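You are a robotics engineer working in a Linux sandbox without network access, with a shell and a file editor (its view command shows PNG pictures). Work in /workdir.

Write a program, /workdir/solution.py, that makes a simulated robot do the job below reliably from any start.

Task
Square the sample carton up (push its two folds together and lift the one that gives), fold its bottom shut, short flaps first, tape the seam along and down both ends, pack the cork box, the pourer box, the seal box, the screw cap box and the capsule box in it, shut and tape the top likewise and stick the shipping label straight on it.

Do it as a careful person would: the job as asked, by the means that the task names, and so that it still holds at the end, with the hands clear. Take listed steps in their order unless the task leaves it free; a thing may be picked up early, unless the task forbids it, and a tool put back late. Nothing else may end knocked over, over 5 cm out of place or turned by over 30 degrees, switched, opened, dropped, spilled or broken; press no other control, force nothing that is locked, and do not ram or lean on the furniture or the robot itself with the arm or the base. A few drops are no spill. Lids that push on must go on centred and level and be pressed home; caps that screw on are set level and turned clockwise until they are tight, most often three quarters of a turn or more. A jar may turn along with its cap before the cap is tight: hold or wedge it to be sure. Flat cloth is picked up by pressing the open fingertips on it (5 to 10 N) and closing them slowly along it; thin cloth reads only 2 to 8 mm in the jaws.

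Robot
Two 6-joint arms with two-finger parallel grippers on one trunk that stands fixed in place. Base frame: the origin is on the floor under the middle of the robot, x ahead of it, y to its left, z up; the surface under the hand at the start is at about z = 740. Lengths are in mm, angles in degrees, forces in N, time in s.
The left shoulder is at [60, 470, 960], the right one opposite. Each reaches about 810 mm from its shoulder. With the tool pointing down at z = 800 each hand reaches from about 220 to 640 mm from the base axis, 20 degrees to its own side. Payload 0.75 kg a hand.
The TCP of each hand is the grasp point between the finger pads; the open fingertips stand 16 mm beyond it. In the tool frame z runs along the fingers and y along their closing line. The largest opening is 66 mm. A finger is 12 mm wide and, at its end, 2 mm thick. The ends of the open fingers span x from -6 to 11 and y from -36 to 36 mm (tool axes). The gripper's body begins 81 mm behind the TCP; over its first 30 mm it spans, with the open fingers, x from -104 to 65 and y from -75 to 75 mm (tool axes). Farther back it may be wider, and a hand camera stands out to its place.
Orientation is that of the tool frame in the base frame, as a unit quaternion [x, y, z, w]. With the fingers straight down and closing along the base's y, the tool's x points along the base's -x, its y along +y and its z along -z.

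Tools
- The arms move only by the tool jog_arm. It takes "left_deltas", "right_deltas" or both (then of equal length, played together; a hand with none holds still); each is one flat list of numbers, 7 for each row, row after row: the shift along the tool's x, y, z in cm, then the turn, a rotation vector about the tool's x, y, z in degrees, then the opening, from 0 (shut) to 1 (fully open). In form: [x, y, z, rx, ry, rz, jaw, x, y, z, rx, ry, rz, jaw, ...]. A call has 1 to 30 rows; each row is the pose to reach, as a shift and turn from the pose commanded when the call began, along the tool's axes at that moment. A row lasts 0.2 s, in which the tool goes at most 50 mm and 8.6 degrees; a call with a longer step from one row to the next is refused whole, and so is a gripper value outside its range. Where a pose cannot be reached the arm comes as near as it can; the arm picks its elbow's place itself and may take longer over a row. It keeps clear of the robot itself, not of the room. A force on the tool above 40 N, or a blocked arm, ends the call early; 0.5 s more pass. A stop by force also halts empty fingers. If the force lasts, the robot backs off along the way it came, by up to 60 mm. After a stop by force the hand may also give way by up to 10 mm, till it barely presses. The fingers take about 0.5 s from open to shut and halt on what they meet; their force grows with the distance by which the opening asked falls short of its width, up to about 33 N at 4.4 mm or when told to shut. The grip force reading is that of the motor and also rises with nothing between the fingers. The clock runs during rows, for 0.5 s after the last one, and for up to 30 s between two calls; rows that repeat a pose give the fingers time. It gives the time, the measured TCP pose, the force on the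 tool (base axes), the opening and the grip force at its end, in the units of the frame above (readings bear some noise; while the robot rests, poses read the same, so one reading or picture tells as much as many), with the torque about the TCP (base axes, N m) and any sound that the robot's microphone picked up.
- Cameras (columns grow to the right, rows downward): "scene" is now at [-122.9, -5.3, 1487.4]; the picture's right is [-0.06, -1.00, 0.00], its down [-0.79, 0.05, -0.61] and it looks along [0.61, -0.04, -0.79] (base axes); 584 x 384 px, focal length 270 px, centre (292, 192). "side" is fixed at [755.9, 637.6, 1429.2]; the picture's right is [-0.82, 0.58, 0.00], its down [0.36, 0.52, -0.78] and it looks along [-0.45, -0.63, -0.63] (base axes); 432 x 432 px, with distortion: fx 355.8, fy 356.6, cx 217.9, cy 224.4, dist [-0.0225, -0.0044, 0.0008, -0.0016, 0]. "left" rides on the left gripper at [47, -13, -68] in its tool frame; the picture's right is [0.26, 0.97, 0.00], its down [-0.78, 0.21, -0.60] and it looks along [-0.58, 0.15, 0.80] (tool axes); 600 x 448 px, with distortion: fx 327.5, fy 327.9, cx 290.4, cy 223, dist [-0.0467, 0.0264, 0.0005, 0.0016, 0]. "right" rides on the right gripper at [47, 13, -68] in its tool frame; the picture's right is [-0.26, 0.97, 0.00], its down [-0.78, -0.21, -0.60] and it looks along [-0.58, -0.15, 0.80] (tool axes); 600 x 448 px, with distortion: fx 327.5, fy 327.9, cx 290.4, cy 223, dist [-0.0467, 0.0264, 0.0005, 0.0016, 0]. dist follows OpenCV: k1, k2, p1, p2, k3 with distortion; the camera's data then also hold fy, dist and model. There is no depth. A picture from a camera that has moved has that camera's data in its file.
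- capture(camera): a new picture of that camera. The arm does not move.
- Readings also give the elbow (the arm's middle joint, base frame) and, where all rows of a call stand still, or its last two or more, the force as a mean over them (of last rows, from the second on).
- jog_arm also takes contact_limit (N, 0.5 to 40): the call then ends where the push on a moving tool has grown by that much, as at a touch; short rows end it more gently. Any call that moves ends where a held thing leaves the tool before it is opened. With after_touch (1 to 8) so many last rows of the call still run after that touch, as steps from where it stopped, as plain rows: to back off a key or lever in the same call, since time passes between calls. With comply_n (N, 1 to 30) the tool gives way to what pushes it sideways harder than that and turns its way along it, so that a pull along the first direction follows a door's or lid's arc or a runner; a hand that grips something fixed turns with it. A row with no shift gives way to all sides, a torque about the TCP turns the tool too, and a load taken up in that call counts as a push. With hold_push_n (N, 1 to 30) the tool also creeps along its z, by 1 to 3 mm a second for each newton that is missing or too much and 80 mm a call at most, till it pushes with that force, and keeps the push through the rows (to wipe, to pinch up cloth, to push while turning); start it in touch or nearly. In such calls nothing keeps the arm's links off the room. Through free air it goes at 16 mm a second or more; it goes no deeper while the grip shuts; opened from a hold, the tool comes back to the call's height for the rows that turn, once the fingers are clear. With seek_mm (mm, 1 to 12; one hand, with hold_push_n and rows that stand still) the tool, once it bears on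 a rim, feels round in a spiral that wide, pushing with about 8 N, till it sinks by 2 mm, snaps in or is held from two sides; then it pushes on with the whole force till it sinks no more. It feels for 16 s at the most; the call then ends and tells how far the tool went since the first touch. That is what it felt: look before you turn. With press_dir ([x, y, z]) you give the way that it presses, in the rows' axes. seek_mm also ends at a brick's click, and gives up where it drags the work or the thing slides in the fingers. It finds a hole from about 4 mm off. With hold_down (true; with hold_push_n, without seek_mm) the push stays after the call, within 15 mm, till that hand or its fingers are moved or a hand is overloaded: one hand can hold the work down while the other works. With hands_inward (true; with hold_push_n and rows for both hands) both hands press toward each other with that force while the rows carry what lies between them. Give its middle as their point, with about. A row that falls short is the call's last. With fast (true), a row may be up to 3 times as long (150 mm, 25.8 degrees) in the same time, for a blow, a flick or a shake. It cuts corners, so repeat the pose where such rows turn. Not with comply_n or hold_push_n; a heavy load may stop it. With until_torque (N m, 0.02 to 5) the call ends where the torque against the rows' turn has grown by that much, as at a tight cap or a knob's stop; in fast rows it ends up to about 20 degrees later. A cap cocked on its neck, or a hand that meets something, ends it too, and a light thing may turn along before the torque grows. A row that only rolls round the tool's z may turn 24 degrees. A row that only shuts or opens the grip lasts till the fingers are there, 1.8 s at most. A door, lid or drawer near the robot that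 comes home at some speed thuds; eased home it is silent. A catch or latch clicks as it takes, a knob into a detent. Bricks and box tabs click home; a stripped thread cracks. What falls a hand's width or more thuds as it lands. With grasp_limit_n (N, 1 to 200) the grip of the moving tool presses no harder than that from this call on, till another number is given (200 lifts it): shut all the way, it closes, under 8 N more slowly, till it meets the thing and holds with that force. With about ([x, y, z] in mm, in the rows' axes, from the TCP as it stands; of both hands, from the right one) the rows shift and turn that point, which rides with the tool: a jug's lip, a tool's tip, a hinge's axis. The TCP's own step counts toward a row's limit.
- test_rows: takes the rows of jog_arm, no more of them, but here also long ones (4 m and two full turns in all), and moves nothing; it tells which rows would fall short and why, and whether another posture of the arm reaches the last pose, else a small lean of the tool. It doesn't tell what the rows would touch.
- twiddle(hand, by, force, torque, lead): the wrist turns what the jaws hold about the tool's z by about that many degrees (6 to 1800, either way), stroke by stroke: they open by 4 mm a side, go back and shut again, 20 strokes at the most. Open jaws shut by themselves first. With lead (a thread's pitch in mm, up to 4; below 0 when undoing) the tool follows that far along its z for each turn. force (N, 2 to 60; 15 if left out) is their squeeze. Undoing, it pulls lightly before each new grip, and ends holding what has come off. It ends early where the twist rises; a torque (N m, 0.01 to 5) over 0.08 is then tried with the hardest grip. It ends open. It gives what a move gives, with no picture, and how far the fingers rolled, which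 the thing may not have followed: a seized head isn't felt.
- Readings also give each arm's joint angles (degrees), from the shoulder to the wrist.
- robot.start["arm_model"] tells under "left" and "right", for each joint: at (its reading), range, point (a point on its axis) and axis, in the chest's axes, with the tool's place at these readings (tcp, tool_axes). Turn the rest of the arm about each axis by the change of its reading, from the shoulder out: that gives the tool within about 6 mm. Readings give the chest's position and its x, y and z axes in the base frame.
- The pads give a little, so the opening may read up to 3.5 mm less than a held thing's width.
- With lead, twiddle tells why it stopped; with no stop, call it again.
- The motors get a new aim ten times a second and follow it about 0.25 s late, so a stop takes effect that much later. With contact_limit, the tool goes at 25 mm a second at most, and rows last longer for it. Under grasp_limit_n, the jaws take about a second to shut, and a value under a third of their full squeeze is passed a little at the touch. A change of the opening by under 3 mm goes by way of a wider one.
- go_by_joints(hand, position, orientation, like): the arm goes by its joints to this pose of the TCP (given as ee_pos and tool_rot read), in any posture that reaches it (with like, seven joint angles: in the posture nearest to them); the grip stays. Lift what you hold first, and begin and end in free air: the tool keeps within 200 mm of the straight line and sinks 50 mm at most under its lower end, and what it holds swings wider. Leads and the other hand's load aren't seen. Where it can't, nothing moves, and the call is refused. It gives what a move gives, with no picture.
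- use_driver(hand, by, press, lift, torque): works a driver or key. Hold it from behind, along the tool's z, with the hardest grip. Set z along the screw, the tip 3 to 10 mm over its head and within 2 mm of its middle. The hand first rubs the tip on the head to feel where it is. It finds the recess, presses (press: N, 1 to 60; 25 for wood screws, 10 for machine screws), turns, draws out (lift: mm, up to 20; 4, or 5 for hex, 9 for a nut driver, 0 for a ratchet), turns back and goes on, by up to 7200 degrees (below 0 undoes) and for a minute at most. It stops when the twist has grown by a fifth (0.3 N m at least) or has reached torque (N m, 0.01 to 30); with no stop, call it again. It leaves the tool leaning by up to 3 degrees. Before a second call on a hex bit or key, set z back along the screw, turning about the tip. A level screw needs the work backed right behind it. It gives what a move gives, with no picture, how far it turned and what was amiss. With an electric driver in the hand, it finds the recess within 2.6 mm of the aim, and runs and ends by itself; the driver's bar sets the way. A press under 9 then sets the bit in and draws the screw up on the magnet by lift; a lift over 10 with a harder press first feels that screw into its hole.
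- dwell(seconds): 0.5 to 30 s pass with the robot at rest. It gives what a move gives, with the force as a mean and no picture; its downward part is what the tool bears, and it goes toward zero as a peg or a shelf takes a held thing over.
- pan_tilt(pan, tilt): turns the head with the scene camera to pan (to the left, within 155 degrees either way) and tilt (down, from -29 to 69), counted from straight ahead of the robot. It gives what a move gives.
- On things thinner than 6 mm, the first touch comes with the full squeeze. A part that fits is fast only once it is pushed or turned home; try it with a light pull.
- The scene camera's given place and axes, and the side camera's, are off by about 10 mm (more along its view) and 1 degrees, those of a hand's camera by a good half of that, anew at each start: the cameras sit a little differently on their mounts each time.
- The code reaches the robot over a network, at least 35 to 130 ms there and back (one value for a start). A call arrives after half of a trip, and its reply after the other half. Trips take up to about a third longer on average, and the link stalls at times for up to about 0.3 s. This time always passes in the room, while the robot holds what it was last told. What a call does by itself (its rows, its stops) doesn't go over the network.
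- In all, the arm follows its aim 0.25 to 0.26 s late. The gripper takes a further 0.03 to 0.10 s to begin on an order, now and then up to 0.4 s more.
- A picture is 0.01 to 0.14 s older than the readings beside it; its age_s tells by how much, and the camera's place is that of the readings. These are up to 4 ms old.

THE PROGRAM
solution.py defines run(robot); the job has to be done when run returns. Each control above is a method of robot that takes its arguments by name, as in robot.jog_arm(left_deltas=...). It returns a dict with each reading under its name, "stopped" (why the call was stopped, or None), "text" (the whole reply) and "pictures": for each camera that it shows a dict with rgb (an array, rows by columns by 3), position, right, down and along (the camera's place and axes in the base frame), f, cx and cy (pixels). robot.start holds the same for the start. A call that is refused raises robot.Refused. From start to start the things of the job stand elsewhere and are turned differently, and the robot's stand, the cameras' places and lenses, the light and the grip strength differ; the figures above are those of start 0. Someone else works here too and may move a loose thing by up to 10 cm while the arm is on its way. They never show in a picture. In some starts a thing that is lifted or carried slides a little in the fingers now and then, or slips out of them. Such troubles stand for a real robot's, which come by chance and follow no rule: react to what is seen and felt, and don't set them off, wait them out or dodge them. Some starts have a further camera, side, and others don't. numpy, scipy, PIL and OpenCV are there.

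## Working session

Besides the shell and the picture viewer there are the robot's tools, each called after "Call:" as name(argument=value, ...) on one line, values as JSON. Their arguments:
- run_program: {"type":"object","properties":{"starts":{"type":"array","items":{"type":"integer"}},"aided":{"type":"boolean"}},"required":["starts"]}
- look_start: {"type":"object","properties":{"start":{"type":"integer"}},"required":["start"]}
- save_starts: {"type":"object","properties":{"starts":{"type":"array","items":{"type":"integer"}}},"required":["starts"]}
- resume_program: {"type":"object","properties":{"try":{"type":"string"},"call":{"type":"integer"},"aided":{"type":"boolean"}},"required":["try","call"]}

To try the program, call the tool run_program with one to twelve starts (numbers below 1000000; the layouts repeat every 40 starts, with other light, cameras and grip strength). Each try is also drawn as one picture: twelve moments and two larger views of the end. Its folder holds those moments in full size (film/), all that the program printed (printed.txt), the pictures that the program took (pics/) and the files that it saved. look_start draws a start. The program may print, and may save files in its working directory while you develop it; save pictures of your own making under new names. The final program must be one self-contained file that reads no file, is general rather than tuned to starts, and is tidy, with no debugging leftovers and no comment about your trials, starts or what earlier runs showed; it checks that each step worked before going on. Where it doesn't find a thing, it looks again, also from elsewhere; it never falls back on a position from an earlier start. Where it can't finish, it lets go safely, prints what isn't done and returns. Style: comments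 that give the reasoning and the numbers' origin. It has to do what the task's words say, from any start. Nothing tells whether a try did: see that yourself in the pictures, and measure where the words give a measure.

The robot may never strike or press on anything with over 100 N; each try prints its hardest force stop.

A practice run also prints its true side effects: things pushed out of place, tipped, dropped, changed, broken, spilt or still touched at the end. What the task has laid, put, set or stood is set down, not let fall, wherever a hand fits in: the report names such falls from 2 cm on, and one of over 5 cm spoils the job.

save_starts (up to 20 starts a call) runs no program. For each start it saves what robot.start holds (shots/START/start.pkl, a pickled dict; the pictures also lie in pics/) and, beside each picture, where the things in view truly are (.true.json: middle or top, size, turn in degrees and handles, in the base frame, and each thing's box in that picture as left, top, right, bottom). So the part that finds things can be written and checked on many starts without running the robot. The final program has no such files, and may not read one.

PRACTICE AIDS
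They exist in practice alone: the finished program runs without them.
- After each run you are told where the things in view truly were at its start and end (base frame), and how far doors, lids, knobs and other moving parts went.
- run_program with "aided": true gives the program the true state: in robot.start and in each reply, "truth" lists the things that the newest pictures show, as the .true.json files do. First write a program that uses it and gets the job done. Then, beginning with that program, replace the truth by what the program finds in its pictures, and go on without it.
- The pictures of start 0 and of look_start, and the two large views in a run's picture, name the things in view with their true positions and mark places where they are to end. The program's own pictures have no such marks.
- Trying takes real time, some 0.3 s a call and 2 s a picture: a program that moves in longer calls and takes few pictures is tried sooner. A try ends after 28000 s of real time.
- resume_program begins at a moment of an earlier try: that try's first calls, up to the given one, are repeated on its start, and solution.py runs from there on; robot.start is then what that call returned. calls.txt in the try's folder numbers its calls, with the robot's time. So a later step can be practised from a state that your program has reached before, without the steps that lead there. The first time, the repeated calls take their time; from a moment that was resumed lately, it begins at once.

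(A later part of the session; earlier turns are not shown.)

```bash
cd /workdir; cat src/kin.py src/arms.py
```

```text
import numpy as np
from scipy.spatial.transform import Rotation as Rot

UP = np.array([0.0, 0.0, 1.0])
RATED_SHOULDER = {"left": np.array([60.0, 470.0, 960.0]), "right": np.array([60.0, -470.0, 960.0])}
SHOULDER = dict(RATED_SHOULDER)
UPPER, FORE, HAND = 305.85, 300.0, 199.7
BEND = np.radians(11.23)
LOW = np.radians([-175, -104, 2, -175, 4, -175])
HIGH = np.radians([175, 70, 178, 175, 126, 175])
MIRROR = {"left": np.array([-1, 1, 1, -1, 1, -1]), "right": np.ones(6)}

def unit(v):
    v = np.asarray(v, float)
    return v / np.linalg.norm(v)

def turn(axis, deg):
    return Rot.from_rotvec(unit(axis) * np.radians(deg)).as_matrix()

def rx(a):
    c, s = np.cos(a), np.sin(a); return np.array([[1, 0, 0], [0, c, -s], [0, s, c]])
def ry(a):
    c, s = np.cos(a), np.sin(a); return np.array([[c, 0, s], [0, 1, 0], [-s, 0, c]])
def rz(a):
    c, s = np.cos(a), np.sin(a); return np.array([[c, -s, 0], [s, c, 0], [0, 0, 1]])

def pose(p, R=np.eye(3)):
    T = np.eye(4); T[:3, :3] = R; T[:3, 3] = p
    return T

def tool(zdir, ydir=None, xdir=None):
    z = unit(zdir)
    if ydir is None: ydir = np.cross(z, xdir)
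    y = unit(np.asarray(ydir, float) - z * (np.asarray(ydir, float) @ z))
    return np.column_stack([np.cross(y, z), y, z])

LINK_TO_TOOL = np.array([[0, 0, 1.0], [0, 1.0, 0], [-1.0, 0, 0]])

def fk(hand, q, full=False):
    R1 = rz(q[0]); R2 = R1 @ ry(q[1])
    s = SHOULDER[hand]
    e = s + R2 @ np.array([np.sin(BEND), 0, np.cos(BEND)]) * UPPER
    R3 = R2 @ ry(q[2] - np.pi / 2)
    w = e + R3[:, 0] * FORE
    R4 = R3 @ rx(q[3]); R5 = R4 @ ry(q[4]); R6 = R5 @ rx(q[5])
    T = pose(w + R6[:, 0] * HAND, R6 @ LINK_TO_TOOL)
    if not full: return T
    return T, np.array([s, s, e, w, w, w]), np.array([UP, R1[:, 1], R2[:, 1], R3[:, 0], R4[:, 1], R5[:, 0]])

def jac(hand, q):
    T, P, A = fk(hand, q, True)
    return np.vstack([np.cross(A, T[:3, 3] - P).T, A.T])

def wrist(hand, T):
    return T[:3, 3] - HAND * T[:3, 2] - SHOULDER[hand]

def ik(hand, T):
    w = wrist(hand, T)
    q0 = np.arctan2(w[1], w[0]); r = np.hypot(w[0], w[1]); d = np.hypot(r, w[2])
    if not 100 < d < UPPER + FORE - 2: return None
    a = np.arccos((UPPER**2 + d * d - FORE**2) / (2 * UPPER * d))
    b = np.arccos((UPPER**2 + FORE**2 - d * d) / (2 * UPPER * FORE))
    q1 = np.arctan2(r, w[2]) - a - BEND
    q2 = np.pi - b + BEND
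    M = (rz(q0) @ ry(q1 + q2 - np.pi / 2)).T @ T[:3, :3] @ LINK_TO_TOOL.T
    return np.array([q0, q1, q2, np.arctan2(M[1, 0], -M[2, 0]), np.arccos(np.clip(M[0, 0], -1, 1)), np.arctan2(M[0, 1], M[0, 2])])

def margin(q):
    return np.degrees(min((q - LOW).min(), (HIGH - q).min()))

def q_of(hand, angles):
    return np.radians(np.delete(np.asarray(angles, float), 2)) * MIRROR[hand]

def angles_of(hand, q):
    return np.insert(np.degrees(q * MIRROR[hand]), 2, 0.0).tolist()

def gap(A, B):
    return np.linalg.norm(A[:3, 3] - B[:3, 3]), np.degrees(Rot.from_matrix(A[:3, :3].T @ B[:3, :3]).magnitude())

def blend(A, B, f):
    v = Rot.from_matrix(A[:3, :3].T @ B[:3, :3]).as_rotvec()
    return pose(A[:3, 3] + f * (B[:3, 3] - A[:3, 3]), A[:3, :3] @ Rot.from_rotvec(f * v).as_matrix())

def shifted(T, by):
    return pose(T[:3, 3] + by, T[:3, :3])

def backed(T, by):
    return shifted(T, -by * T[:3, 2])

def swung(T, point, axis, deg):
    return pose(point, turn(axis, deg)) @ pose(-np.asarray(point)) @ T

def apply(T, P):
    return np.asarray(P, float) @ T[:3, :3].T + T[:3, 3]

def inv(T):
    return pose(-T[:3, 3] @ T[:3, :3], T[:3, :3].T)

def sind(a):
    return np.sin(np.radians(a))

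def cosd(a):
    return np.cos(np.radians(a))

def wrap(a, period=360):
    return (a + period / 2) % period - period / 2

def heading(v):
    return np.degrees(np.arctan2(v[1], v[0]))

def yawed(deg):
    return rz(np.radians(deg))

def aimed(azimuth, pitch, roll=0):
    """Tool axes for fingers that point along this azimuth and so far below level; at roll 0 the jaws close level and the hand camera hangs below."""
    return yawed(azimuth) @ ry(np.radians(pitch)) @ rx(np.radians(roll)) @ LINK_TO_TOOL

def tip_at(point, R, x=2.5, y=0):
    return pose(np.asarray(point) - R @ [x, y, 16], R)
from kin import *
from collections import namedtuple
from itertools import product

HANDS = ("left", "right")
STIFF = np.array([90.0, 135.0, 120.0, 35.0, 55.0, 10.0])
RUB = np.radians([0.08, 0.23, 0.22, 0.12, 0.13, 0.12])

Row = namedtuple("Row", "goal way sent jaw push")
Stop = namedtuple("Stop", "pose push jaw", defaults=(None, None, None))
FREE = np.zeros(3)

class Stuck(Exception):
    pass

def sag(hand, q):
    T, P, A = fk(hand, q, True)
    lever = lambda v, j: np.cross(v, UP) @ A[j]
    up, fore, z = unit(P[2] - P[0]), unit(P[3] - P[2]), T[:3, 2]
    return np.radians([0, 0.81 * lever(up, 1) + 0.72 * lever(fore, 1) + 0.14 * lever(z, 1),
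                       0.33 * lever(fore, 2) + 0.15 * lever(z, 2), 0.5 * lever(z, 3), 0.2 * lever(z, 4), 0])

class Arms:
    def __init__(self, robot):
        self.robot, self.last, self.calls = robot, robot.start, 0
        self.offset = {h: np.zeros(6) for h in HANDS}
        self.goal = {h: self.joints(h) for h in HANDS}
        self.sent = {h: fk(h, self.goal[h]) for h in HANDS}
        self.way = {h: np.zeros(6) for h in HANDS}
        self.trim = {h: np.zeros(6) for h in HANDS}
        self.load = {h: None for h in HANDS}
        self.push = {h: np.zeros(3) for h in HANDS}
        self.point = {h: np.array([0, 0, 16.0]) for h in HANDS}
        self.jaw = {h: 1.0 for h in HANDS}

    def call(self, name, **kw):
        self.calls += 1
        reply = getattr(self.robot, name)(**kw)
        if "left_ee_pos" in reply:
            self.last = reply
        return reply

    def read_joints(self, h):
        q = q_of(h, self.last[h + "_joint angles"])
        err = np.r_[self.last[h + "_ee_pos"] + SHOULDER[h] - RATED_SHOULDER[h] - fk(h, q)[:3, 3], 0, 0, 0]
        J = jac(h, q) * np.array([1, 1, 1, 500, 500, 500])[:, None]
        return q + np.linalg.solve(J.T @ J + 2e4 * np.eye(6), J.T @ err)

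    def recalibrate(self, h, offset, shift):
        self.goal[h] = self.goal[h] + offset - self.offset[h]
        self.sent[h] = shifted(self.sent[h], RATED_SHOULDER[h] + shift - SHOULDER[h])
        self.offset[h], SHOULDER[h] = offset, RATED_SHOULDER[h] + shift

    def joints(self, h):
        return self.read_joints(h) + self.offset[h]

    def tcp(self, h):
        return fk(h, self.joints(h))

    def want(self, h):
        return fk(h, self.goal[h])

    def opening(self, h):
        return self.last[h + "_opening"]

    def command(self, h, q, way, push):
        R, J = fk(h, q)[:3, :3], jac(h, q)
        give = lambda force, point: J.T @ np.r_[force, np.cross(R @ point, force)] * 1e-3 / STIFF
        weight, at = self.load[h] or (0, np.zeros(3))
        borne = sag(h, q) + give(weight * UP, at)
        return fk(h, q - self.offset[h] + self.trim[h] + borne + give(push, self.point[h]) + way * (RUB + 0.42 * np.abs(borne)))

    def play(self, paths, jaws=None, hold=0, pushes=None, **opts):
        """paths: hand -> true joint angles, row by row; jaws and pushes: hand -> one value, or one for each row."""
        jaws, pushes = jaws or {}, pushes or {}
        hands = [h for h in HANDS if h in paths or h in jaws or h in pushes]
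        rows = {h: [] for h in hands}
        last = {h: Row(self.goal[h], self.way[h], self.sent[h], self.jaw[h], self.push[h]) for h in hands}
        lists = {h: (paths.get(h) or [self.goal[h]], np.atleast_1d(jaws.get(h, self.jaw[h])), np.atleast_2d(pushes.get(h, self.push[h]))) for h in hands}
        for i in range(max(len(values) for h in hands for values in lists[h]) + hold):
            new = {}
            for h in hands:
                q, jaw, push = (values[min(i, len(values) - 1)] for values in lists[h])
                way = np.clip(last[h].way + (q - last[h].goal) / np.radians(0.12), -1, 1)
                new[h] = Row(q, way, self.command(h, q, way, push), float(jaw), push)
            parts = max(int(np.ceil(max(d / 48, a / 8.3, 1e-6))) for d, a in (gap(last[h].sent, new[h].sent) for h in hands))
            for h, f in product(hands, np.arange(1, parts + 1) / parts):
                rows[h].append(new[h]._replace(goal=last[h].goal + f * (new[h].goal - last[h].goal), sent=blend(last[h].sent, new[h].sent, f)))
            last = new
        for a in range(0, len(rows[hands[0]]), 30):
            deltas = {}
            for h in hands:
                steps = [(inv(self.sent[h]) @ row.sent, row.jaw) for row in rows[h][a:a + 30]]
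                deltas[h + "_deltas"] = [float(x) for D, jaw in steps for x in (*D[:3, 3] / 10, *Rot.from_matrix(D[:3, :3]).as_rotvec(degrees=True), jaw)]
            reply = self.call("jog_arm", **deltas, **opts)
            for h in hands:
                self.goal[h], self.way[h], self.sent[h], self.jaw[h], self.push[h] = rows[h][a:a + 30][-1]
            self.report(reply)
            if reply["stopped"]:
                for h in hands:
                    self.way[h], self.push[h] = np.zeros(6), np.zeros(3)
                    self.resync(h)
                return reply["stopped"]

    def resync(self, h):
        self.goal[h], self.trim[h] = self.joints(h), np.zeros(6)
        self.sent[h] = self.command(h, self.goal[h], self.way[h], self.push[h])

    def report(self, reply):
        extra = [l for l in reply["text"].split("\n") if not l.startswith(("t:", "left_", "left joints", "right_", "right joints", "chest", "head", "stops so", "stopped in"))]
        if extra or reply["stopped"]:
            print("call", self.calls, reply["stopped"], extra)

    def move(self, step=25.0, deg=7.0, hold=0, **ways):
        """Lead the hands in step through their stops (poses or Stops). A row covers `step` mm, `deg` degrees, 3 N or a quarter of the jaws' travel at most."""
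        ways = {h: [w if isinstance(w, Stop) else Stop(w) for w in (way if isinstance(way, list) else [way])] for h, way in ways.items()}
        now = {h: Stop(self.want(h), self.push[h], self.jaw[h]) for h in ways}
        paths, pushes, jaws = ({h: [] for h in ways} for _ in range(3))
        for stops in zip(*ways.values()):
            to = {h: Stop(*(old if new is None else new for old, new in zip(now[h], stop))) for h, stop in zip(ways, stops)}
            rows = max(max(*np.divide(gap(now[h].pose, to[h].pose), (step, deg)), np.linalg.norm(to[h].push - now[h].push) / 3,
                           abs(to[h].jaw - now[h].jaw) * 4, 0.01) for h in ways)
            for h, f in product(ways, np.linspace(0, 1, int(np.ceil(rows - 1e-6)) + 1)[1:]):
                q = self.joints_for(h, blend(now[h].pose, to[h].pose, f))
                if np.abs(q - (paths[h] or [self.goal[h]])[-1]).max() > 0.9:
                    raise Stuck(f"the {h} wrist would have to flip")
                paths[h].append(q)
                pushes[h].append(now[h].push + f * (to[h].push - now[h].push))
                jaws[h].append(now[h].jaw + f * (to[h].jaw - now[h].jaw))
            now = to
        return self.play(paths, jaws, hold, pushes)

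    def joints_for(self, h, T):
        q = ik(h, T)
        if q is None or margin(q - self.offset[h]) < -1:
            raise Stuck(f"the {h} hand cannot reach {T[:3, 3].round()}")
        return q

    def grip(self, hold=3, opts={}, **jaws):
        return self.play({}, jaws, hold, **opts)

    def settle(self, *hands, tol=1.0):
        for _ in range(3):
            off = [h for h in hands if gap(self.tcp(h), self.want(h))[0] > tol]
            if not off:
                return
            for h in off:
                self.trim[h] = self.trim[h] + 0.8 * (self.goal[h] - self.joints(h))
            self.play({h: [self.goal[h]] for h in off}, hold=1)
```

```bash
cd /workdir; cat src/body.py src/plan.py
```

```text
from kin import *
from scipy.spatial.distance import cdist

TABLE = 740.0

def lattice(*ranges, step=15.0):
    axes = [np.linspace(a, b, max(2, int(np.ceil(abs(b - a) / step)) + 1)) for a, b in ranges]
    P = np.stack(np.meshgrid(*axes, indexing="ij"), -1).reshape(-1, 3)
    return P[np.any((P == P.min(0)) | (P == P.max(0)), 1)]

def finger_points():
    P = []
    for z in (16, 8, -2, -12, -23, -34, -45, -57):
        f = min((16 - z) / 61, 1)
        for x in np.linspace(-4 - 21 * f, 9 + 16 * f, 2 if f < 0.2 else 3):
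            P += [[x, 0, z], [x, 2 + 25 * f, z]]
    return np.array(P)

FINGER = finger_points()
PALM = np.vstack([lattice((-22, 22), (-76, 76), (-92, -68), step=24), lattice((45, 65), (-22, 22), (-92, -64), step=22),
                  lattice((-112, -65), (-25, 25), (-135, -92), step=25), lattice((-65, 45), (-15, 15), (-125, -95), step=30),
                  lattice((-32, 32), (-36, 36), (-230, -92), step=36)])
LINK_RADIUS = 32.0

def hand_points(opening, spare=0):
    """The gripper's skin in the tool frame, without the last `spare` mm of the fingers."""
    F = FINGER[FINGER[:, 2] <= 16 - spare] + [0, opening / 2, 0]
    return np.vstack([F, F * [1, -1, 1], PALM])

def link_points(hand, q):
    P = fk(hand, q, True)[1]
    return np.vstack([np.linspace(P[2], P[3], 9), np.linspace(P[0], P[2], 5)[1:-1]])

def skin(blocks, step=20.0):
    return np.vstack([apply(T, lattice(*[(-s / 2, s / 2) for s in size], step=step)) for T, size in blocks])

class Blocks:
    """Upright or turned cuboids, each a (pose of its middle, size)."""
    def __init__(self, blocks):
        self.axes = np.hstack([T[:3, :3] for T, _ in blocks])
        self.origin = np.hstack([T[:3, 3] @ T[:3, :3] for T, _ in blocks])
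        self.half = np.hstack([size for _, size in blocks]) / 2

    def distances(self, P):
        d = (np.abs(P @ self.axes - self.origin) - self.half).reshape(len(P), -1, 3)
        out = np.maximum(d, 0)
        return np.sqrt(np.einsum("ijk,ijk->ij", out, out)) + np.minimum(d.max(2), 0)

    def distance(self, P):
        return self.distances(P).min()

FIXED = [(pose([600, 0, TABLE - 50]), [1000, 2400, 100]), (pose([-100, 0, 783]), [500, 1300, 100]),
         (pose([-190, 0, 1200]), [120, 120, 800]), (pose([30, 470, 875]), [190, 130, 90]), (pose([30, -470, 875]), [190, 130, 90])]

LENGTH, WIDTH, FLAP, CARD = 244.0, 173.0, 86.0, 3.2
LONG_WALL, SHORT_WALL = 101.0, 94.0
BOTTOM_UP, UPRIGHT = FLAP + LONG_WALL, CARD / 2 + LONG_WALL

class Carton:
    """The squared carton standing on the table. u runs along the seam, away from the left arm; v across it; z up from the long flaps' creases."""
    def __init__(self, x, y, yaw, rim, flaps=(0, 0, 0, 0)):
        self.x, self.y, self.yaw, self.rim, self.flaps = x, y, yaw, rim, tuple(flaps)
        self.T = pose([x, y, TABLE + rim], yawed(yaw))
        self.u, self.v = self.T[:3, 0], self.T[:3, 1]

    def at(self, u, v, z):
        return apply(self.T, [u, v, z])

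    def folded(self, *flaps):
        return Carton(self.x, self.y, self.yaw, self.rim, flaps)

    def placed(self, x, y, yaw):
        return Carton(x, y, yaw, self.rim, self.flaps)

    def hinge(self, k):
        """Frame on the crease of flap k (0, 1: short at -u, +u; 2, 3: long at -v, +v): x along it, y inward, z up."""
        p, a = (((-LENGTH / 2, 0, -3.5), -90), ((LENGTH / 2, 0, -3.5), 90), ((0, -WIDTH / 2, 0), 0), ((0, WIDTH / 2, 0), 180))[k]
        return self.T @ pose(p, yawed(a))

    def on_flap(self, k, angle, r, along=0, off=0):
        """The point on the outer face of flap k, r from its crease, when the flap is folded in by that angle; `along` is its v or u."""
        return apply(self.hinge(k) @ pose([0, 0, 0], rx(np.radians(-angle))), [along * (-1, 1, 1, -1)[k], -CARD / 2 - off, r])

    def blocks(self):
        out = []
        for k, angle in enumerate(self.flaps):
            H, width, depth = self.hinge(k), (WIDTH, LENGTH)[k > 1], self.rim - 3.5 * (k < 2)
            out.append((H @ pose([0, 0, -depth / 2]), [width, CARD, depth]))
            out.append((H @ pose([0, 0, 0], rx(np.radians(-angle))) @ pose([0, 0, FLAP / 2]), [width - 4, CARD, FLAP]))
        return out

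# Gun frame: origin in the roller's middle, x along the handle toward the roller, y to the side where the tape runs, z along the roller.
ROLLER = 12.0
GUN = ([(pose([-229, -34, 0]), [132, 22, 28]), (pose([-26, -10, 0]), [60, 36, 56])]
       + [(pose([-103, -61, 0], yawed(a)), [99, 41, 58]) for a in (0, 45, 90, 135)])
from arms import *
from body import *

REACH = 580.0
OTHER = {"left": "right", "right": "left"}
REST = {"left": np.radians([-10, -35, 105, 0, 75, 0]), "right": np.radians([10, -35, 105, 0, 75, 0])}

class Mover(Arms):
    def __init__(self, robot):
        super().__init__(robot)
        self.things = {}
        self.held = {h: np.zeros((0, 3)) for h in HANDS}

    def room(self, skip=(), **instead):
        things = {**self.things, **instead}
        return Blocks(FIXED + [b for name, blocks in things.items() if name not in skip for b in blocks])

    def shape(self, h, opening=None, spare=0):
        return np.vstack([hand_points(66 * self.jaw[h] if opening is None else opening, spare), self.held[h]])

    def ease(self, h, poses):
        """The least reserve, in degrees or half-millimetres, that the arm has in joint travel and reach along these poses."""
        worst, last = 99.0, None
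        for T in poses:
            q, d = ik(h, T), np.linalg.norm(wrist(h, T))
            if q is None or (last is not None and np.abs(q - last).max() > 1.6):
                return -50 - abs(d - 400) / 10
            worst, last = min(worst, margin(q - self.offset[h]), (REACH - d) / 1.5, (d - 215) / 2), q
        return worst

    def clearance(self, h, q, shape, room):
        return min(room.distance(apply(fk(h, q), shape)), room.distance(link_points(h, q)) - LINK_RADIUS)

    def apart(self, h, q, shape, q2=None):
        o = OTHER[h]
        q2 = self.goal[o] if q2 is None else q2
        mine, its = apply(fk(h, q), shape), apply(fk(o, q2), self.shape(o))
        a, b = link_points(h, q), link_points(o, q2)
        return min(cdist(mine, its).min() - 4, cdist(mine, b).min() - LINK_RADIUS, cdist(a, its).min() - LINK_RADIUS, cdist(a, b).min() - 2 * LINK_RADIUS)

    def rate(self, h, poses, shape, rooms, floor=-99, other=None):
        worst = self.ease(h, poses)
        for i, T in enumerate(poses):
            if worst < max(floor, -40):
                break
            q = ik(h, T)
            worst = min(worst, self.clearance(h, q, shape, rooms[i] if isinstance(rooms, list) else rooms) - 3)
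            if other is not None:
                worst = min(worst, self.apart(h, q, shape, other) - 8)
        return worst

    def choose(self, what, options, rate, enough=12.0):
        """The first of the options (best liked first) with enough reserve, or else the one with the most."""
        best, top = None, -99
        for option in options:
            value = rate(option, top)
            if value > top:
                best, top = option, value
            if top >= enough:
                break
        self.note(what, best, top)
        if top < -2:
            raise Stuck(f"no way to {what}")
        return best

    def note(self, what, best, top):
        print("  plan", what, best if np.size(np.array(best, object)) < 9 else "", round(top, 1))

    def route(self, h, goal, opening=None, skip=()):
        shape, room, start = self.shape(h, opening), self.room(skip), self.goal[h]
        free = lambda q: min(self.clearance(h, q, shape, room), self.apart(h, q, shape) - 5)
        ends = [(fk(h, q)[:3, 3], free(q) - 1.5) for q in (start, goal)]

        def leg(a, b):
            reach = np.abs(b - a) @ [600, 600, 450, 200, 250, 120]
            for q in np.linspace(a, b, int(reach / 22) + 3)[1:-1]:
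                need = min([22] + [gap_ + 0.15 * np.linalg.norm(fk(h, q)[:3, 3] - p) for p, gap_ in ends])
                if free(q) < need or margin(q - self.offset[h]) < -1:
                    return False
            return True

        def ways_out(q):
            T = fk(h, q)
            for up, back in ((0, 0), (50, 0), (30, 50), (110, 20), (80, 90), (190, 60)):
                via = ik(h, shifted(backed(T, back), up * UP))
                if via is not None and np.abs(via - q).max() < 1.2 and (up == 0 or leg(q, via)):
                    yield via
            for lift in (20, 40):
                via = q - np.radians([0, lift, 0, 0, 0, 0])
                if leg(q, via):
                    yield via

        if leg(start, goal):
            return [goal]
        outs, ins = list(ways_out(start)), list(ways_out(goal))
        for a, b in sorted(((a, b) for a in outs for b in ins), key=lambda ab: np.abs(np.diff([start, *ab, goal], axis=0)).max(1).sum()):
            if leg(a, b):
                return [a, b, goal]
        rng = np.random.default_rng(0)
        for k in range(60):
            a, b = outs[rng.integers(len(outs))], ins[rng.integers(len(ins))]
            via = np.r_[REST[h][:3], (a + b)[3:] / 2] + np.radians(rng.normal(0, 1, 6) * [35, 15, 20, 30, 20, 30]) * (k > 0)
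            if free(via) > 22 and leg(a, via) and leg(via, b):
                return [a, via, b, goal]
        raise Stuck(f"the {h} arm finds no free way to {fk(h, goal)[:3, 3].round()}")

    def go(self, h, target, jaw=None, pace=1.0, skip=()):
        goal = target if np.ndim(target) == 1 else ik(h, target)
        if goal is None or margin(goal - self.offset[h]) < -1:
            raise Stuck(f"the {h} hand cannot reach {np.round(target[:3, 3])}")
        if gap(self.tcp(h), self.want(h))[0] > 9:
            self.resync(h)
        self.trim[h] = np.zeros(6)
        path = [self.goal[h]]
        for q in self.route(h, goal, 66 * max(self.jaw[h], jaw or 0), skip):
            n = np.ceil(max(np.degrees(np.abs(q - path[-1])).max() / 7.5, gap(fk(h, q), fk(h, path[-1]))[0] / 42) / pace)
            path += list(np.linspace(path[-1], q, int(n) + 1)[1:])
        if len(path) > 1:
            path[-1:] = [0.75 * path[-1] + 0.25 * path[-2], path[-1]]
        stopped = self.play({h: path[1:] or path}, {} if jaw is None else {h: jaw})
        if stopped:
            raise Stuck(f"the {h} arm met something on its way: {stopped}")
```

```bash
cd /workdir; cat src/sight.py
```

```text
from body import *
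import cv2
from collections import namedtuple
from itertools import product
from scipy.ndimage import map_coordinates
from scipy.optimize import least_squares

# Each colour as (log red/green, log blue/green), counted from the table's blue: that cancels the light and the camera's cast.
TINTS = (("table", 0, 0), ("table", -0.03, 0.07), ("white", 0.1, -0.14), ("white", 0.16, -0.2), ("card", 0.35, -0.49), ("card", 0.3, -0.4),
         ("tape", 0.55, -0.75), ("tape", 0.55, -1.0), ("red", 0.8, -0.2), ("red", 1.15, -0.25), ("yellow", 0.13, -0.8), ("yellow", 0.28, -1.1),
         ("green", -0.42, -0.45), ("blue", -0.22, 0.36))
KINDS = ("hidden", "dark", "table", "white", "card", "tape", "red", "yellow", "green", "blue")

Part = namedtuple("Part", "colours corners loose", defaults=((),))
Fit = namedtuple("Fit", "x support spread")

def corners(*ranges):
    return np.array(list(product(*ranges)), float)

def cuboid(size):
    return corners(*[(-s / 2, s / 2) for s in size])

def moved(T, parts):
    return [part._replace(corners=apply(T, part.corners)) for part in parts]

def on_table(x, z=0):
    return pose([x[0], x[1], TABLE + z], yawed(x[2]))

class View:
    """A picture with its camera's pose and each pixel's kind. `blockers` are clusters of points on the robot, which hide what is behind them."""
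    def __init__(self, picture, T, blockers, casts, camera):
        self.T, self.camera = T, camera
        self.focus, self.centre = np.array([picture["f"], picture.get("fy", picture["f"])]), np.array([picture["cx"], picture["cy"]])
        self.dist = picture.get("dist", (0, 0, 0, 0, 0))
        self.rgb = cv2.GaussianBlur(np.asarray(picture["rgb"], np.float32), (0, 0), 0.7)
        log = np.log(self.rgb + 4)
        tint, light = log[..., [0, 2]] - log[..., [1]], log[..., 1]
        px = self.pixels(np.stack(np.meshgrid(np.arange(270, 620, 6.0), np.arange(-750, 360, 6.0), TABLE), -1).reshape(-1, 3))
        t, l = (m[px[1], px[0]] for m in (tint, light))
        blue = px[2] & (np.abs(t[:, 1] - t[:, 0] - 0.3) < 0.22) & (l > 4.2)
        if camera not in casts and blue.sum() > 300:
            casts[camera] = np.median(t[blue], 0), np.median(l[blue])
        cast, level = casts.get(camera, ((-0.11, 0.12), 4.9))
        tint, self.light = tint - cast, log.max(2) - level - 0.12
        nearest = np.argmin([(tint[..., 0] - a) ** 2 + (tint[..., 1] - b) ** 2 for _, a, b in TINTS], 0)
        self.kind = np.array([KINDS.index(name) for name, *_ in TINTS], np.uint8)[nearest]
        self.kind[(self.light < -1.35) | self.shows("white", "table") & (self.light < -0.7)] = KINDS.index("dark")
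        self.hide(blockers, self.shows("dark") | self.shows("white") & (self.light < 0.1))

    def shows(self, *kinds):
        return np.isin(self.kind, [KINDS.index(kind) for kind in kinds])

    def hide(self, clusters, where=True):
        mask = np.zeros_like(self.kind)
        for P in clusters:
            P = P[(P - self.T[:3, 3]) @ self.T[:3, 2] > 8]
            if len(P) > 2:
                cv2.fillConvexPoly(mask, cv2.convexHull(np.clip(self.project(P), -9e3, 9e3).astype(np.int32)), 1)
        self.kind[(mask > 0) & where] = KINDS.index("hidden")

    def project(self, P, T=None):
        T = self.T if T is None else T
        c = (P - T[:3, 3]) @ T[:3, :3]
        x, y = (c[..., i] / np.maximum(c[..., 2], 1) for i in (0, 1))
        r, (k1, k2, p1, p2, k3) = np.minimum(x * x + y * y, 2), self.dist
        g = 1 + r * (k1 + r * (k2 + r * k3))
        return np.stack([x * g + 2 * p1 * x * y + p2 * (r + 2 * np.minimum(x * x, 2)), y * g + p1 * (r + 2 * np.minimum(y * y, 2)) + 2 * p2 * x * y], -1) * self.focus + self.centre

    def within(self, px):
        col, row = np.moveaxis(np.round(np.clip(px, -1e4, 1e4)).astype(int), -1, 0)
        inside = (col >= 0) & (row >= 0) & (col < self.rgb.shape[1]) & (row < self.rgb.shape[0])
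        return col * inside, row * inside, inside

    def pixels(self, P):
        col, row, inside = self.within(self.project(P))
        return col, row, inside & ((P - self.T[:3, 3]) @ self.T[:3, 2] > 10)

    def kinds_at(self, P):
        col, row, inside = self.pixels(P)
        return self.kind[row, col] * inside

    def share(self, P, *kinds):
        """Of these points, how many are in sight, and what part of those shows one of the kinds."""
        found = self.kinds_at(P)
        seen = np.count_nonzero(found)
        return seen, np.isin(found, [KINDS.index(kind) for kind in kinds]).sum() / max(seen, 1)

    def outline(self, parts):
        """Places along the parts' joint outline, as weights on their stacked corners, with the outward normal in the picture and the part's number."""
        V = np.vstack([part.corners for part in parts])
        c = (V - self.T[:3, 3]) @ self.T[:3, :3]
        if c[:, 2].min() < 10:
            return np.zeros((0, len(V))), np.zeros((0, 2)), np.zeros(0, int)
        flat, first = c[:, :2] / c[:, 2:] * self.focus, np.cumsum([0] + [len(part.corners) for part in parts])
        rings = [a + cv2.convexHull(flat[a:b].astype(np.float32), returnPoints=False)[:, 0] for a, b in zip(first, first[1:])]
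        sides = []
        for ring in rings:
            along = flat[np.roll(ring, -1)] - flat[ring]
            sides.append(along[:, ::-1] * [1, -1] / (np.linalg.norm(along, axis=1, keepdims=True) + 1e-9))
        weights, normals, owners = [np.zeros((0, len(V)))], [], []
        for k, (ring, outward) in enumerate(zip(rings, sides)):
            for i, j, normal in zip(ring, np.roll(ring, -1), outward):
                if i - first[k] in parts[k].loose or j - first[k] in parts[k].loose:
                    continue
                n = int(min(np.linalg.norm(flat[i] - flat[j]), np.linalg.norm(V[i] - V[j])) / 3.5 + 0.5)
                W = np.zeros((n, len(V)))
                W[:, j] = (np.arange(n) + 0.5) / max(n, 1)
                W[:, i] = 1 - W[:, j]
                p = (W @ c)[:, :2] / (W @ c)[:, 2:] * self.focus + 0.05 * normal
                covered = [((p[:, None] - flat[other]) * s).sum(2).max(1) < 0 for other, s in zip(rings, sides)]
                W = W[~np.any(covered, 0)]
                weights.append(W)
                normals += [normal] * len(W)
                owners += [k] * len(W)
        return np.vstack(weights), np.reshape(normals, (-1, 2)), np.array(owners, int)

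    def edges(self, parts, reach):
        """Look across the expected outline, `reach` pixels either way, for the nearest place where the part's colour ends."""
        W, normals, owners = self.outline(parts)
        expected = self.project(W @ np.vstack([part.corners for part in parts]))
        steps = np.arange(-reach - 4, reach + 5)
        col, row, inside = self.within(expected[:, None] + steps[:, None] * normals[:, None])
        kind = self.kind[row, col] * inside
        own = np.array([[name in part.colours for name in KINDS] for part in parts])[owners[:, None], kind]
        other, at = ~own & (kind > 0), np.arange(3, len(steps) - 4)
        ends = own[:, at] & own[:, at - 1] & own[:, at - 2] & ~own[:, at + 1] & other[:, at + 2] & other[:, at + 3] & (kind[:, at + 4] > 0)
        in_sight = (kind[:, reach + 1:reach + 9] > 0).all(1)
        found = ends.any(1)
        rough = steps[at[np.argmin(np.abs(steps[at] + 0.5) + 999 * ~ends, 1)]] + 0.5
        # The edge lies where the colour is halfway from the inner to the outer one, which blur does not shift.
        fine = np.linspace(-3, 3, 13)
        line = expected[:, None] + (rough[:, None] + fine)[..., None] * normals[:, None]
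        rgb = np.stack([map_coordinates(self.rgb[..., c], (line[..., 1], line[..., 0]), order=1, mode="nearest") for c in range(3)], -1)
        rgb -= 0.7 * rgb.mean(2, keepdims=True)
        step = rgb[:, :2].mean(1) - rgb[:, -2:].mean(1)
        level = np.einsum("ijk,ik->ij", rgb - rgb[:, -2:].mean(1, keepdims=True), step) / ((step ** 2).sum(1, keepdims=True) + 1e-6)
        at_edge = expected + (rough - 3.25 + 0.5 * np.clip(3 * level - 1, 0, 1).sum(1))[:, None] * normals
        return W[found], normals[found], at_edge[found], np.count_nonzero(in_sight | found)

def refine(views, shape, x, leeway, reaches=(14, 6, 3), cameras=None):
    """Fit x so that the outline of shape(x) lies on the pictures' edges. leeway: how far each number may be off; cameras(x): their poses, where x holds these too."""
    x = np.array(x, float)
    first = x if cameras is None else 0 * x
    for reach in reaches:
        for view, T in zip(views, cameras(x) if cameras else ()):
            view.T = T
        found = [view.edges(shape(x), reach) for view in views]

        def misfit(x):
            V = np.vstack([part.corners for part in shape(x)])
            poses = cameras(x) if cameras else [view.T for view in views]
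            return np.concatenate([((view.project(W @ V, T) - px) * normals).sum(1) for view, T, (W, normals, px, _) in zip(views, poses, found)])

        # Neighbouring edge points err alike, so each counts as if it were 2.5 pixels uncertain.
        soft = max(reach / 4, 1.0)
        tamed = lambda r: np.sign(r) * soft * np.sqrt(np.log1p((r / soft) ** 2)) / 2.5
        result = least_squares(lambda x: np.r_[tamed(misfit(x)), (x - first) / leeway], x, x_scale=leeway, max_nfev=12)
        x = result.x
    support = np.count_nonzero(np.abs(misfit(x)) < 1.6) / max(sum(count for *_, count in found), 12)
    return Fit(x, support, np.sqrt(np.diag(np.linalg.inv(result.jac.T @ result.jac))))

def candidates(views, parts, area, yaws, count):
    """Rough places (x, y, yaw) at which the thing's surface shows its own colour in most pictures, and the table's in none."""
    cell, (low, high) = 5.0, np.transpose(area)
    points = []
    for part in parts:
        V, rng = part.corners, np.random.default_rng(0)
        mix = np.vstack([np.eye(len(V)), rng.dirichlet(np.full(len(V), 1.2 / len(V)), 50)])
        P = V.mean(0) + 0.88 * (mix @ V - V.mean(0))
        levels = np.linspace(P[:, 2].min(), P[:, 2].max(), 2 + int(np.ptp(P[:, 2]) / 40))
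        points += [(part.colours, levels[np.argmin(np.abs(levels - p[2]))], p[:2]) for p in P]
    pad = int(max(np.linalg.norm(p) for *_, p in points) / cell) + 2
    size = ((high - low) / cell).astype(int) + 1
    grid = low + cell * (np.moveaxis(np.indices(size + 2 * pad), 0, -1) - pad)
    maps = {}
    for colours, z in {point[:2] for point in points}:
        worth = np.array([1.0 if kind in colours else 0 if kind == "hidden" else -1.0 if kind == "table" else -0.25 for kind in KINDS], np.float32)
        maps[colours, z] = sum(worth[view.kinds_at(np.dstack([grid, np.full(grid.shape[:2], TABLE + z)]))] for view in views)
    score = np.zeros((len(yaws), *size), np.float32)
    for k, yaw in enumerate(yaws):
        R = yawed(yaw)[:2, :2]
        for colours, z, p in points:
            i, j = np.round(R @ p / cell).astype(int) + pad
            score[k] += maps[colours, z][i:i + size[0], j:j + size[1]]
    for _ in range(count):
        k, i, j = np.unravel_index(score.argmax(), score.shape)
        if score[k, i, j] < 0.1 * len(points):
            return
        yield np.r_[low + cell * np.array([i, j]), yaws[k]]
        score[:, max(i - 7, 0):i + 8, max(j - 7, 0):j + 8] = -1

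def find(views, parts, area, yaws, count=3, reaches=(10, 5, 3)):
    """The best fit of a thing that stands on the table within this area, or None."""
    best = None
    for x in candidates(views, parts, area, yaws, count):
        fit = refine(views, lambda x: moved(on_table(x), parts), x, np.array([15, 15, 15.0]), reaches)
        best = fit if best is None or fit.support > best.support else best
        if best.support > 0.7:
            break
    return best
```

```bash
cd /workdir; cat src/carry.py src/pack.py src/flaps.py
```

```text
from plan import *

SIDE = {"left": -1, "right": 1}
CLASP = {"left": 1.0, "right": 0.25}

def middle(C):
    return C.T @ pose([0, 0, -LONG_WALL / 2])

def clasp(h, M, tilt, roll, press, high=0):
    """Both open fingertips on the end wall on this hand's side; M is the frame in the middle of the four walls."""
    out = (LENGTH + CARD) / 2 - press + 6.5 * abs(sind(tilt))
    return M @ tip_at([SIDE[h] * out, 0, high], aimed(90 + 90 * SIDE[h], tilt, roll))

class Carrier(Mover):
    def place(self, C):
        self.carton, self.things["carton"] = C, C.blocks()

    def carry(self, frames, tilts, result, high=0, press=12.5):
        """Clasp the carton by its end walls, lead its middle through these frames and let go. tilts: options (first, midway, last)."""
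        room, own = self.room(["carton"]), Blocks([(inv(frames[0]) @ T, size) for T, size in self.things["carton"]])
        ways = {}
        for h in HANDS:
            shape, stub = hand_points(66 * CLASP[h]), hand_points(66 * CLASP[h], 45)

            def way(option):
                roll, angles = option
                t = np.interp(np.linspace(0, 1, len(frames)), [0, 0.5, 1], angles)
                return ([clasp(h, frames[0], t[0], roll, -30, high)] + [clasp(h, M, a, roll, press, high) for M, a in zip(frames, t)]
                        + [clasp(h, frames[-1], t[-1], roll, -30, high)])

            def rate(option, floor):
                gaps = [own.distance(apply(clasp(h, np.eye(4), t, option[0], 0, high), stub)) for t in option[1]]
                return min(min(gaps) + 4, self.rate(h, way(option), shape, room, floor))

            ways[h] = way(self.choose("carry the carton", [(roll, t) for t in tilts for roll in (0, 180)], rate))
        for h in HANDS:
            self.go(h, ways[h][0], jaw=CLASP[h])
        for part, step in ((slice(1, 2), 10), (slice(2, -1), 18), (slice(-1, None), 10)):
            if self.move(**{h: ways[h][part] for h in HANDS}, step=step, deg=6):
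                raise Stuck("the carton met something")
            self.watch("carry")
        self.place(result)

    def shift_carton(self, x, y, yaw, lift=12, high=0):
        C = self.carton
        a, b = middle(C), middle(C.placed(x, y, yaw))
        frames = [a] + [shifted(blend(a, b, f), lift * UP) for f in np.linspace(0, 1, 9)] + [b]
        self.carry(frames, [(t, t, t) for t in (35, 42, 28, 50, 58, 15)], C.placed(x, y, yaw), high)

    def overturn(self, x, y, yaw):
        C = self.carton
        low = UPRIGHT - LONG_WALL / 2
        frames = [middle(C)]
        for f in np.linspace(0, 1, 19):
            z = np.interp(f, [0, 0.15, 0.55, 1], [155, 180, 180, low + 25])
            frames.append(pose([C.x + f * (x - C.x), C.y + f * (y - C.y), TABLE + z], yawed(C.yaw + f * (yaw - C.yaw)) @ rx(np.pi * f)))
        frames.append(shifted(frames[-1], -27 * UP))
        tilts = [(a, m, -b) for b in (38, 44, 30) for a in (25, 40, 10) for m in (0, -15, 15, -30, 30)]
        self.carry(frames, tilts, Carton(x, y, yaw, UPRIGHT), high=-12)

    def watch(self, tag):
        pass
from carry import *

BOXES = {"cork": (90, 50, 38), "pourer": (100, 48, 40), "seal": (70, 45, 34), "screw cap": (92, 50, 36), "capsule": (85, 42, 40)}
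FLOOR = CARD + 3.5
BOX_WEIGHT = 1.0
# u of the middle, v of the edge that lands first, side toward which the box lies from that edge, and what it stands on.
SLOTS = {"cork": (55, -25, 1, None), "pourer": (55, -24, 1, "cork"), "seal": (-48, 30, 1, None),
         "screw cap": (-50, -6, -1, None), "capsule": (-49, -7, -1, "screw cap")}

def standing(name, x, y, yaw):
    return pose([x, y, TABLE + BOXES[name][2] / 2], yawed(yaw))

def grip_on_box(name, tilt, skew=0, depth=5):
    return pose([0, 0, BOXES[name][2] / 2 - depth], aimed(skew, 90 - tilt))

def in_slot(C, name, roll, reverse):
    (u, v, side, under), (_, width, height) = SLOTS[name], BOXES[name]
    edge = C.T @ pose([u, v, FLOOR + (BOXES[under][2] if under else 0) - C.rim], rx(np.radians(side * roll)))
    return edge @ pose([0, side * width / 2, height / 2], yawed(180 * reverse))

class Packer(Carrier):
    def put(self, name, B):
        self.boxes[name], self.things[name] = B, [(B, BOXES[name])]

    def pick_way(self, name, B, end, tilt, skew=0):
        T = B @ pose([0, 0, 0], yawed(180 * end)) @ grip_on_box(name, tilt, skew)
        return [shifted(T, 55 * UP), shifted(T, 20 * UP), T]

    def slot_way(self, h, C, name, tilt, roll, reverse, lean):
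        """From the slot up to above the flaps; on the way the hand leans by `lean` toward its own end of the carton, which spares reach."""
        T = shifted(in_slot(C, name, roll, reverse) @ grip_on_box(name, tilt), 3 * UP)
        rise = TABLE + UPRIGHT + FLAP + 55 + lean / 2 - T[2, 3]
        leans = SIDE[h] * lean * np.array([0, 0, 0, 0, 0.15, 0.35, 0.55, 0.8, 1])
        return [shifted(swung(T, T[:3, 3], C.v, a), z * UP - 1.6 * a * C.u) for z, a in zip(np.linspace(0, rise, 9), leans)]

    def slot_options(self, h, name, C):
        """For each tilt of the grip, the best way into the box's slot: (reserve, way). The walls are taken thick, so no point slips through them."""
        walls = [(C.hinge(k) @ pose([0, -25, FLAP - 100]), [LENGTH + 100, 50, 200]) for k in range(4)]
        room = Blocks(FIXED + walls + [(in_slot(C, n, 0, 0), BOXES[n]) for n in list(BOXES)[:list(BOXES).index(name)]])
        hand, rated = hand_points(BOXES[name][1] + 8), {}
        for tilt, reverse, lean, roll in product((0, 8, 26, 33, 40, -8), (0, 1), (0, 12, 24, 36), range(0, 33, 3)):
            way, best = self.slot_way(h, C, name, tilt, roll, reverse, lean), rated.get(tilt, (0,))[0] + 0.4
            value = self.rate(h, way, hand, room, best)
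            if value > best:
                box = skin([(inv(grip_on_box(name, tilt)), BOXES[name])], 35)
                value = min(value, *(room.distance(apply(T, box)) for T in way[1:]))
            if value > best:
                rated[tilt] = (value, way, roll, reverse, lean)
        return rated

    def pick(self, h, name, way, g):
        width = BOXES[name][1]
        self.go(h, way[0], jaw=min(1.0, (width + 17) / 66))
        self.settle(h, tol=1.5)
        if self.move(**{h: way[1:]}, step=14):
            raise Stuck(f"the hand met something at the {name} box")
        self.grip(**{h: 0.0}, hold=4)
        self.watch("gripped")
        del self.things[name]
        self.held[h], self.load[h] = skin([(inv(g), BOXES[name])], 30), (BOX_WEIGHT, np.zeros(3))
        self.move(**{h: way[0]}, step=20)
        self.watch("lifted")

    def release(self, h, name, B, way):
        """Lower the box along the way (given from its end), let go and come back."""
        self.go(h, way[-1])
        self.settle(h, tol=1.5)
        self.watch("over")
        stopped = self.move(**{h: way[-2::-1]}, step=22)
        self.watch("down")
        self.held[h], self.load[h] = np.zeros((0, 3)), None
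        self.grip(**{h: (BOXES[name][1] + 8) / 66}, hold=2)
        self.move(**{h: way[1:]}, step=30)
        self.put(name, B)
        self.watch("free")

    def best_pick(self, h, name, B, grips, room, enough):
        shape, best = hand_points(min(66, BOXES[name][1] + 17)), (-99, None)
        for grip in grips:
            value = self.rate(h, self.pick_way(name, B, *grip), shape, room, best[0])
            best = max(best, (value, grip), key=lambda pair: pair[0])
            if value >= enough:
                break
        return best

    def slot_plan(self, h, name, C):
        """The hand's tilt in the slot, its way there, and the grips that suit it: up to 12 degrees off, as the box may land on one end."""
        rated = self.slot_options(h, name, C)
        if not rated:
            raise Stuck(f"the {name} box cannot be reached into the carton")
        tilt = max(rated, key=lambda t: rated[t][0])
        return tilt, rated[tilt][1], [(end, tilt + off) for off in (0, -6, 6, -12, 12) for end in (0, 1)]

    def pack(self, name):
        C, h = self.carton, "left"
        tilt, way, grips = self.slot_plan(h, name, C)
        value, grip = self.best_pick(h, name, self.boxes[name], grips, self.room([name]), 8)
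        if value < 3:
            self.stage(name, C)
            value, grip = self.best_pick(h, name, self.boxes[name], grips, self.room([name]), 8)
        print("  pack", name, value, grip, tilt)
        self.pick(h, name, self.pick_way(name, self.boxes[name], *grip), grip_on_box(name, grip[1]))
        dip = BOXES[name][0] / 2 * sind(abs(grip[1] - tilt))
        self.release(h, name, in_slot(C, name, 0, 0), [shifted(T, dip * UP) for T in way])

    def stage(self, name, C, keep_out=()):
        """Set a box where it is out of the way and can later be taken into the carton standing as C."""
        h, size = "left", BOXES[name]
        room, later = self.room([name]), self.room([name], carton=C.blocks())
        taken = Blocks([b for n, blocks in self.things.items() if n != name for b in blocks] + list(keep_out))
        final = self.slot_plan(h, name, C)[2][:2]
        value, grip = self.best_pick(h, name, self.boxes[name], [(end, tilt) for tilt in (0, 15, -15, 30, -30, 42, 52) for end in (0, 1)], room, 8)
        if value < -2:
            raise Stuck(f"the {name} box cannot be taken")
        here, best = self.boxes[name][:3, 3], (-99, None)
        spots = [standing(name, x, y, yaw) for x in range(240, 600, 20) for y in range(100, 420, 20) for yaw in range(0, 180, 30)]
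        for S in sorted(spots, key=lambda S: np.linalg.norm(S[:2, 3] - [400, 300])):
            outline = skin([(S, size)], 25)
            value = min(taken.distance(outline) - 14, self.on_table(outline))
            if value > max(best[0], 0):
                value = min(value, self.best_pick(h, name, S, final, later, 10)[0])
            if value > max(best[0], 0):
                setting, down = self.best_pick(h, name, S, [(0, grip[1]), (1, grip[1])], room, 10)
                best = max(best, (min(value, setting), (S, down)), key=lambda pair: pair[0])
            if best[0] >= 9:
                break
        if best[0] < 0:
            raise Stuck(f"no room for the {name} box")
        S, down = best[1]
        print("  stage", name, grip, S[:2, 3], round(heading(S[:3, 0])), best[0])
        self.pick(h, name, self.pick_way(name, self.boxes[name], *grip), grip_on_box(name, grip[1]))
        self.release(h, name, S, [shifted(T, UP) for T in self.pick_way(name, S, *down)[::-1]])

    def on_table(self, P):
        return min(P[:, 0].min() - 240, 375 - P[:, 1].max())
from pack import *

FINGER_U = 79.0
FINGER_PITCH = 37.0

def fingers_inward(C, h, over):
    return aimed(C.yaw + 90 + 90 * SIDE[h], FINGER_PITCH, 180 * over)

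def on_short_flap(C, h, side, over, angle, off=0):
    """Jaws astride the long flap on this side, the inner fingertip on the short flap at this hand's end."""
    r = np.interp(angle, [0, 90], [62, LENGTH / 2 - FINGER_U])
    T = tip_at(C.on_flap(SIDE[h] > 0, angle, r, side * WIDTH / 2, off), fingers_inward(C, h, over), x=np.interp(angle, [20, 50], [9, -4] if over else [-4, 9]))
    return Stop(T, (-SIDE[h] * cosd(angle) * C.u - sind(angle) * UP) * angle / 45, 1.0)

def clamping(C, h, side, over, angle):
    return swung(on_short_flap(C, h, side, over, 90).pose, C.at(0, side * WIDTH / 2, 0), C.u, side * angle)

def on_long_flap(C, h, side, over, angle, r=55, off=0, jaw=1.0, press=0):
    """The outer fingertip on the long flap."""
    R = fingers_inward(C, h, over)
    T = tip_at(C.on_flap(2 + (side > 0), angle, r, SIDE[h] * FINGER_U, off), R, x=-4 if over else 9, y=33 * jaw * np.sign(side * C.v @ R[:, 1]))
    return Stop(T, (-side * cosd(angle) * C.v - sind(angle) * UP) * (press or np.interp(angle, [0, 15, 90], [0, 0.7, 2.5])) * (off == 0), jaw)

def flap_way(C, h, side, over, clamps):
    at = (C, h, side, over)
    start = 22 if clamps else 0
    return dict(short=[on_short_flap(*at, 0, 35)] + [on_short_flap(*at, a) for a in np.linspace(0, 90 if clamps else 99, 10)],
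                turn=[Stop(clamping(*at, a)) for a in (16, 32, 48) if clamps],
                long=[on_long_flap(*at, start, 28, 24), on_long_flap(*at, start, 55, 12)] + [on_long_flap(*at, a) for a in np.linspace(start, 90, 8)])

class Folder(Packer):
    def fold_flaps(self, first="left", side=1):
        C, room, style, way, second = self.carton, self.room(["carton"]), {}, {}, OTHER[first]
        for h, s in ((first, side), (second, -side)):
            rate = lambda o, floor: self.rate(h, [stop.pose for part in flap_way(C, h, *o, h == first).values() for stop in part], hand_points(66), room, floor)
            style[h] = self.choose("fold the flaps", ((s, 0), (s, 1)), rate)
            way[h] = flap_way(C, h, *style[h], h == first)
            self.go(h, way[h]["short"][0].pose, jaw=1.0)
        self.settle(*HANDS, tol=2)
        self.lead("a short flap", **{h: way[h]["short"] for h in HANDS}, step=7)
        self.watch("down")
        self.settle(*HANDS, tol=1.2)
        self.watch("settled")
        self.lead("a long flap", **{first: Stop(jaw=0.0)}, hold=2)
        self.watch("clamp")
        self.lead("a long flap", **{first: way[first]["turn"]}, deg=5)
        self.watch("turned")
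        self.trim[second] = np.zeros(6)
        self.lead("a long flap", **{second: way[second]["long"][:6]}, step=9)
        self.watch("40")
        self.lead("a long flap", **{second: way[second]["long"][6:] + [on_long_flap(C, second, *style[second], 90, jaw=0.0, press=8)]}, step=7)
        self.watch("90")
        self.lead("a long flap", **{first: [clamping(C, first, *style[first], 22), Stop(push=FREE, jaw=1.0)]}, hold=1)
        self.watch("open")
        self.trim[first] = np.zeros(6)
        self.lead("a long flap", **{first: way[first]["long"][:5]}, step=9)
        self.watch("40")
        self.lead("a long flap", **{first: way[first]["long"][5:] + [on_long_flap(C, first, *style[first], 90, press=10)]}, step=7)
        self.watch("90")
        self.lead("a long flap", **{second: [Stop(push=FREE), shifted(self.want(second), 50 * UP + 40 * SIDE[second] * C.u)]}, step=20)
        self.watch("off")
        self.place(C.folded(90, 90, 90, 90))

    def lead(self, what, **kw):
        if self.move(**kw):
            raise Stuck(f"{what} does not give")
```

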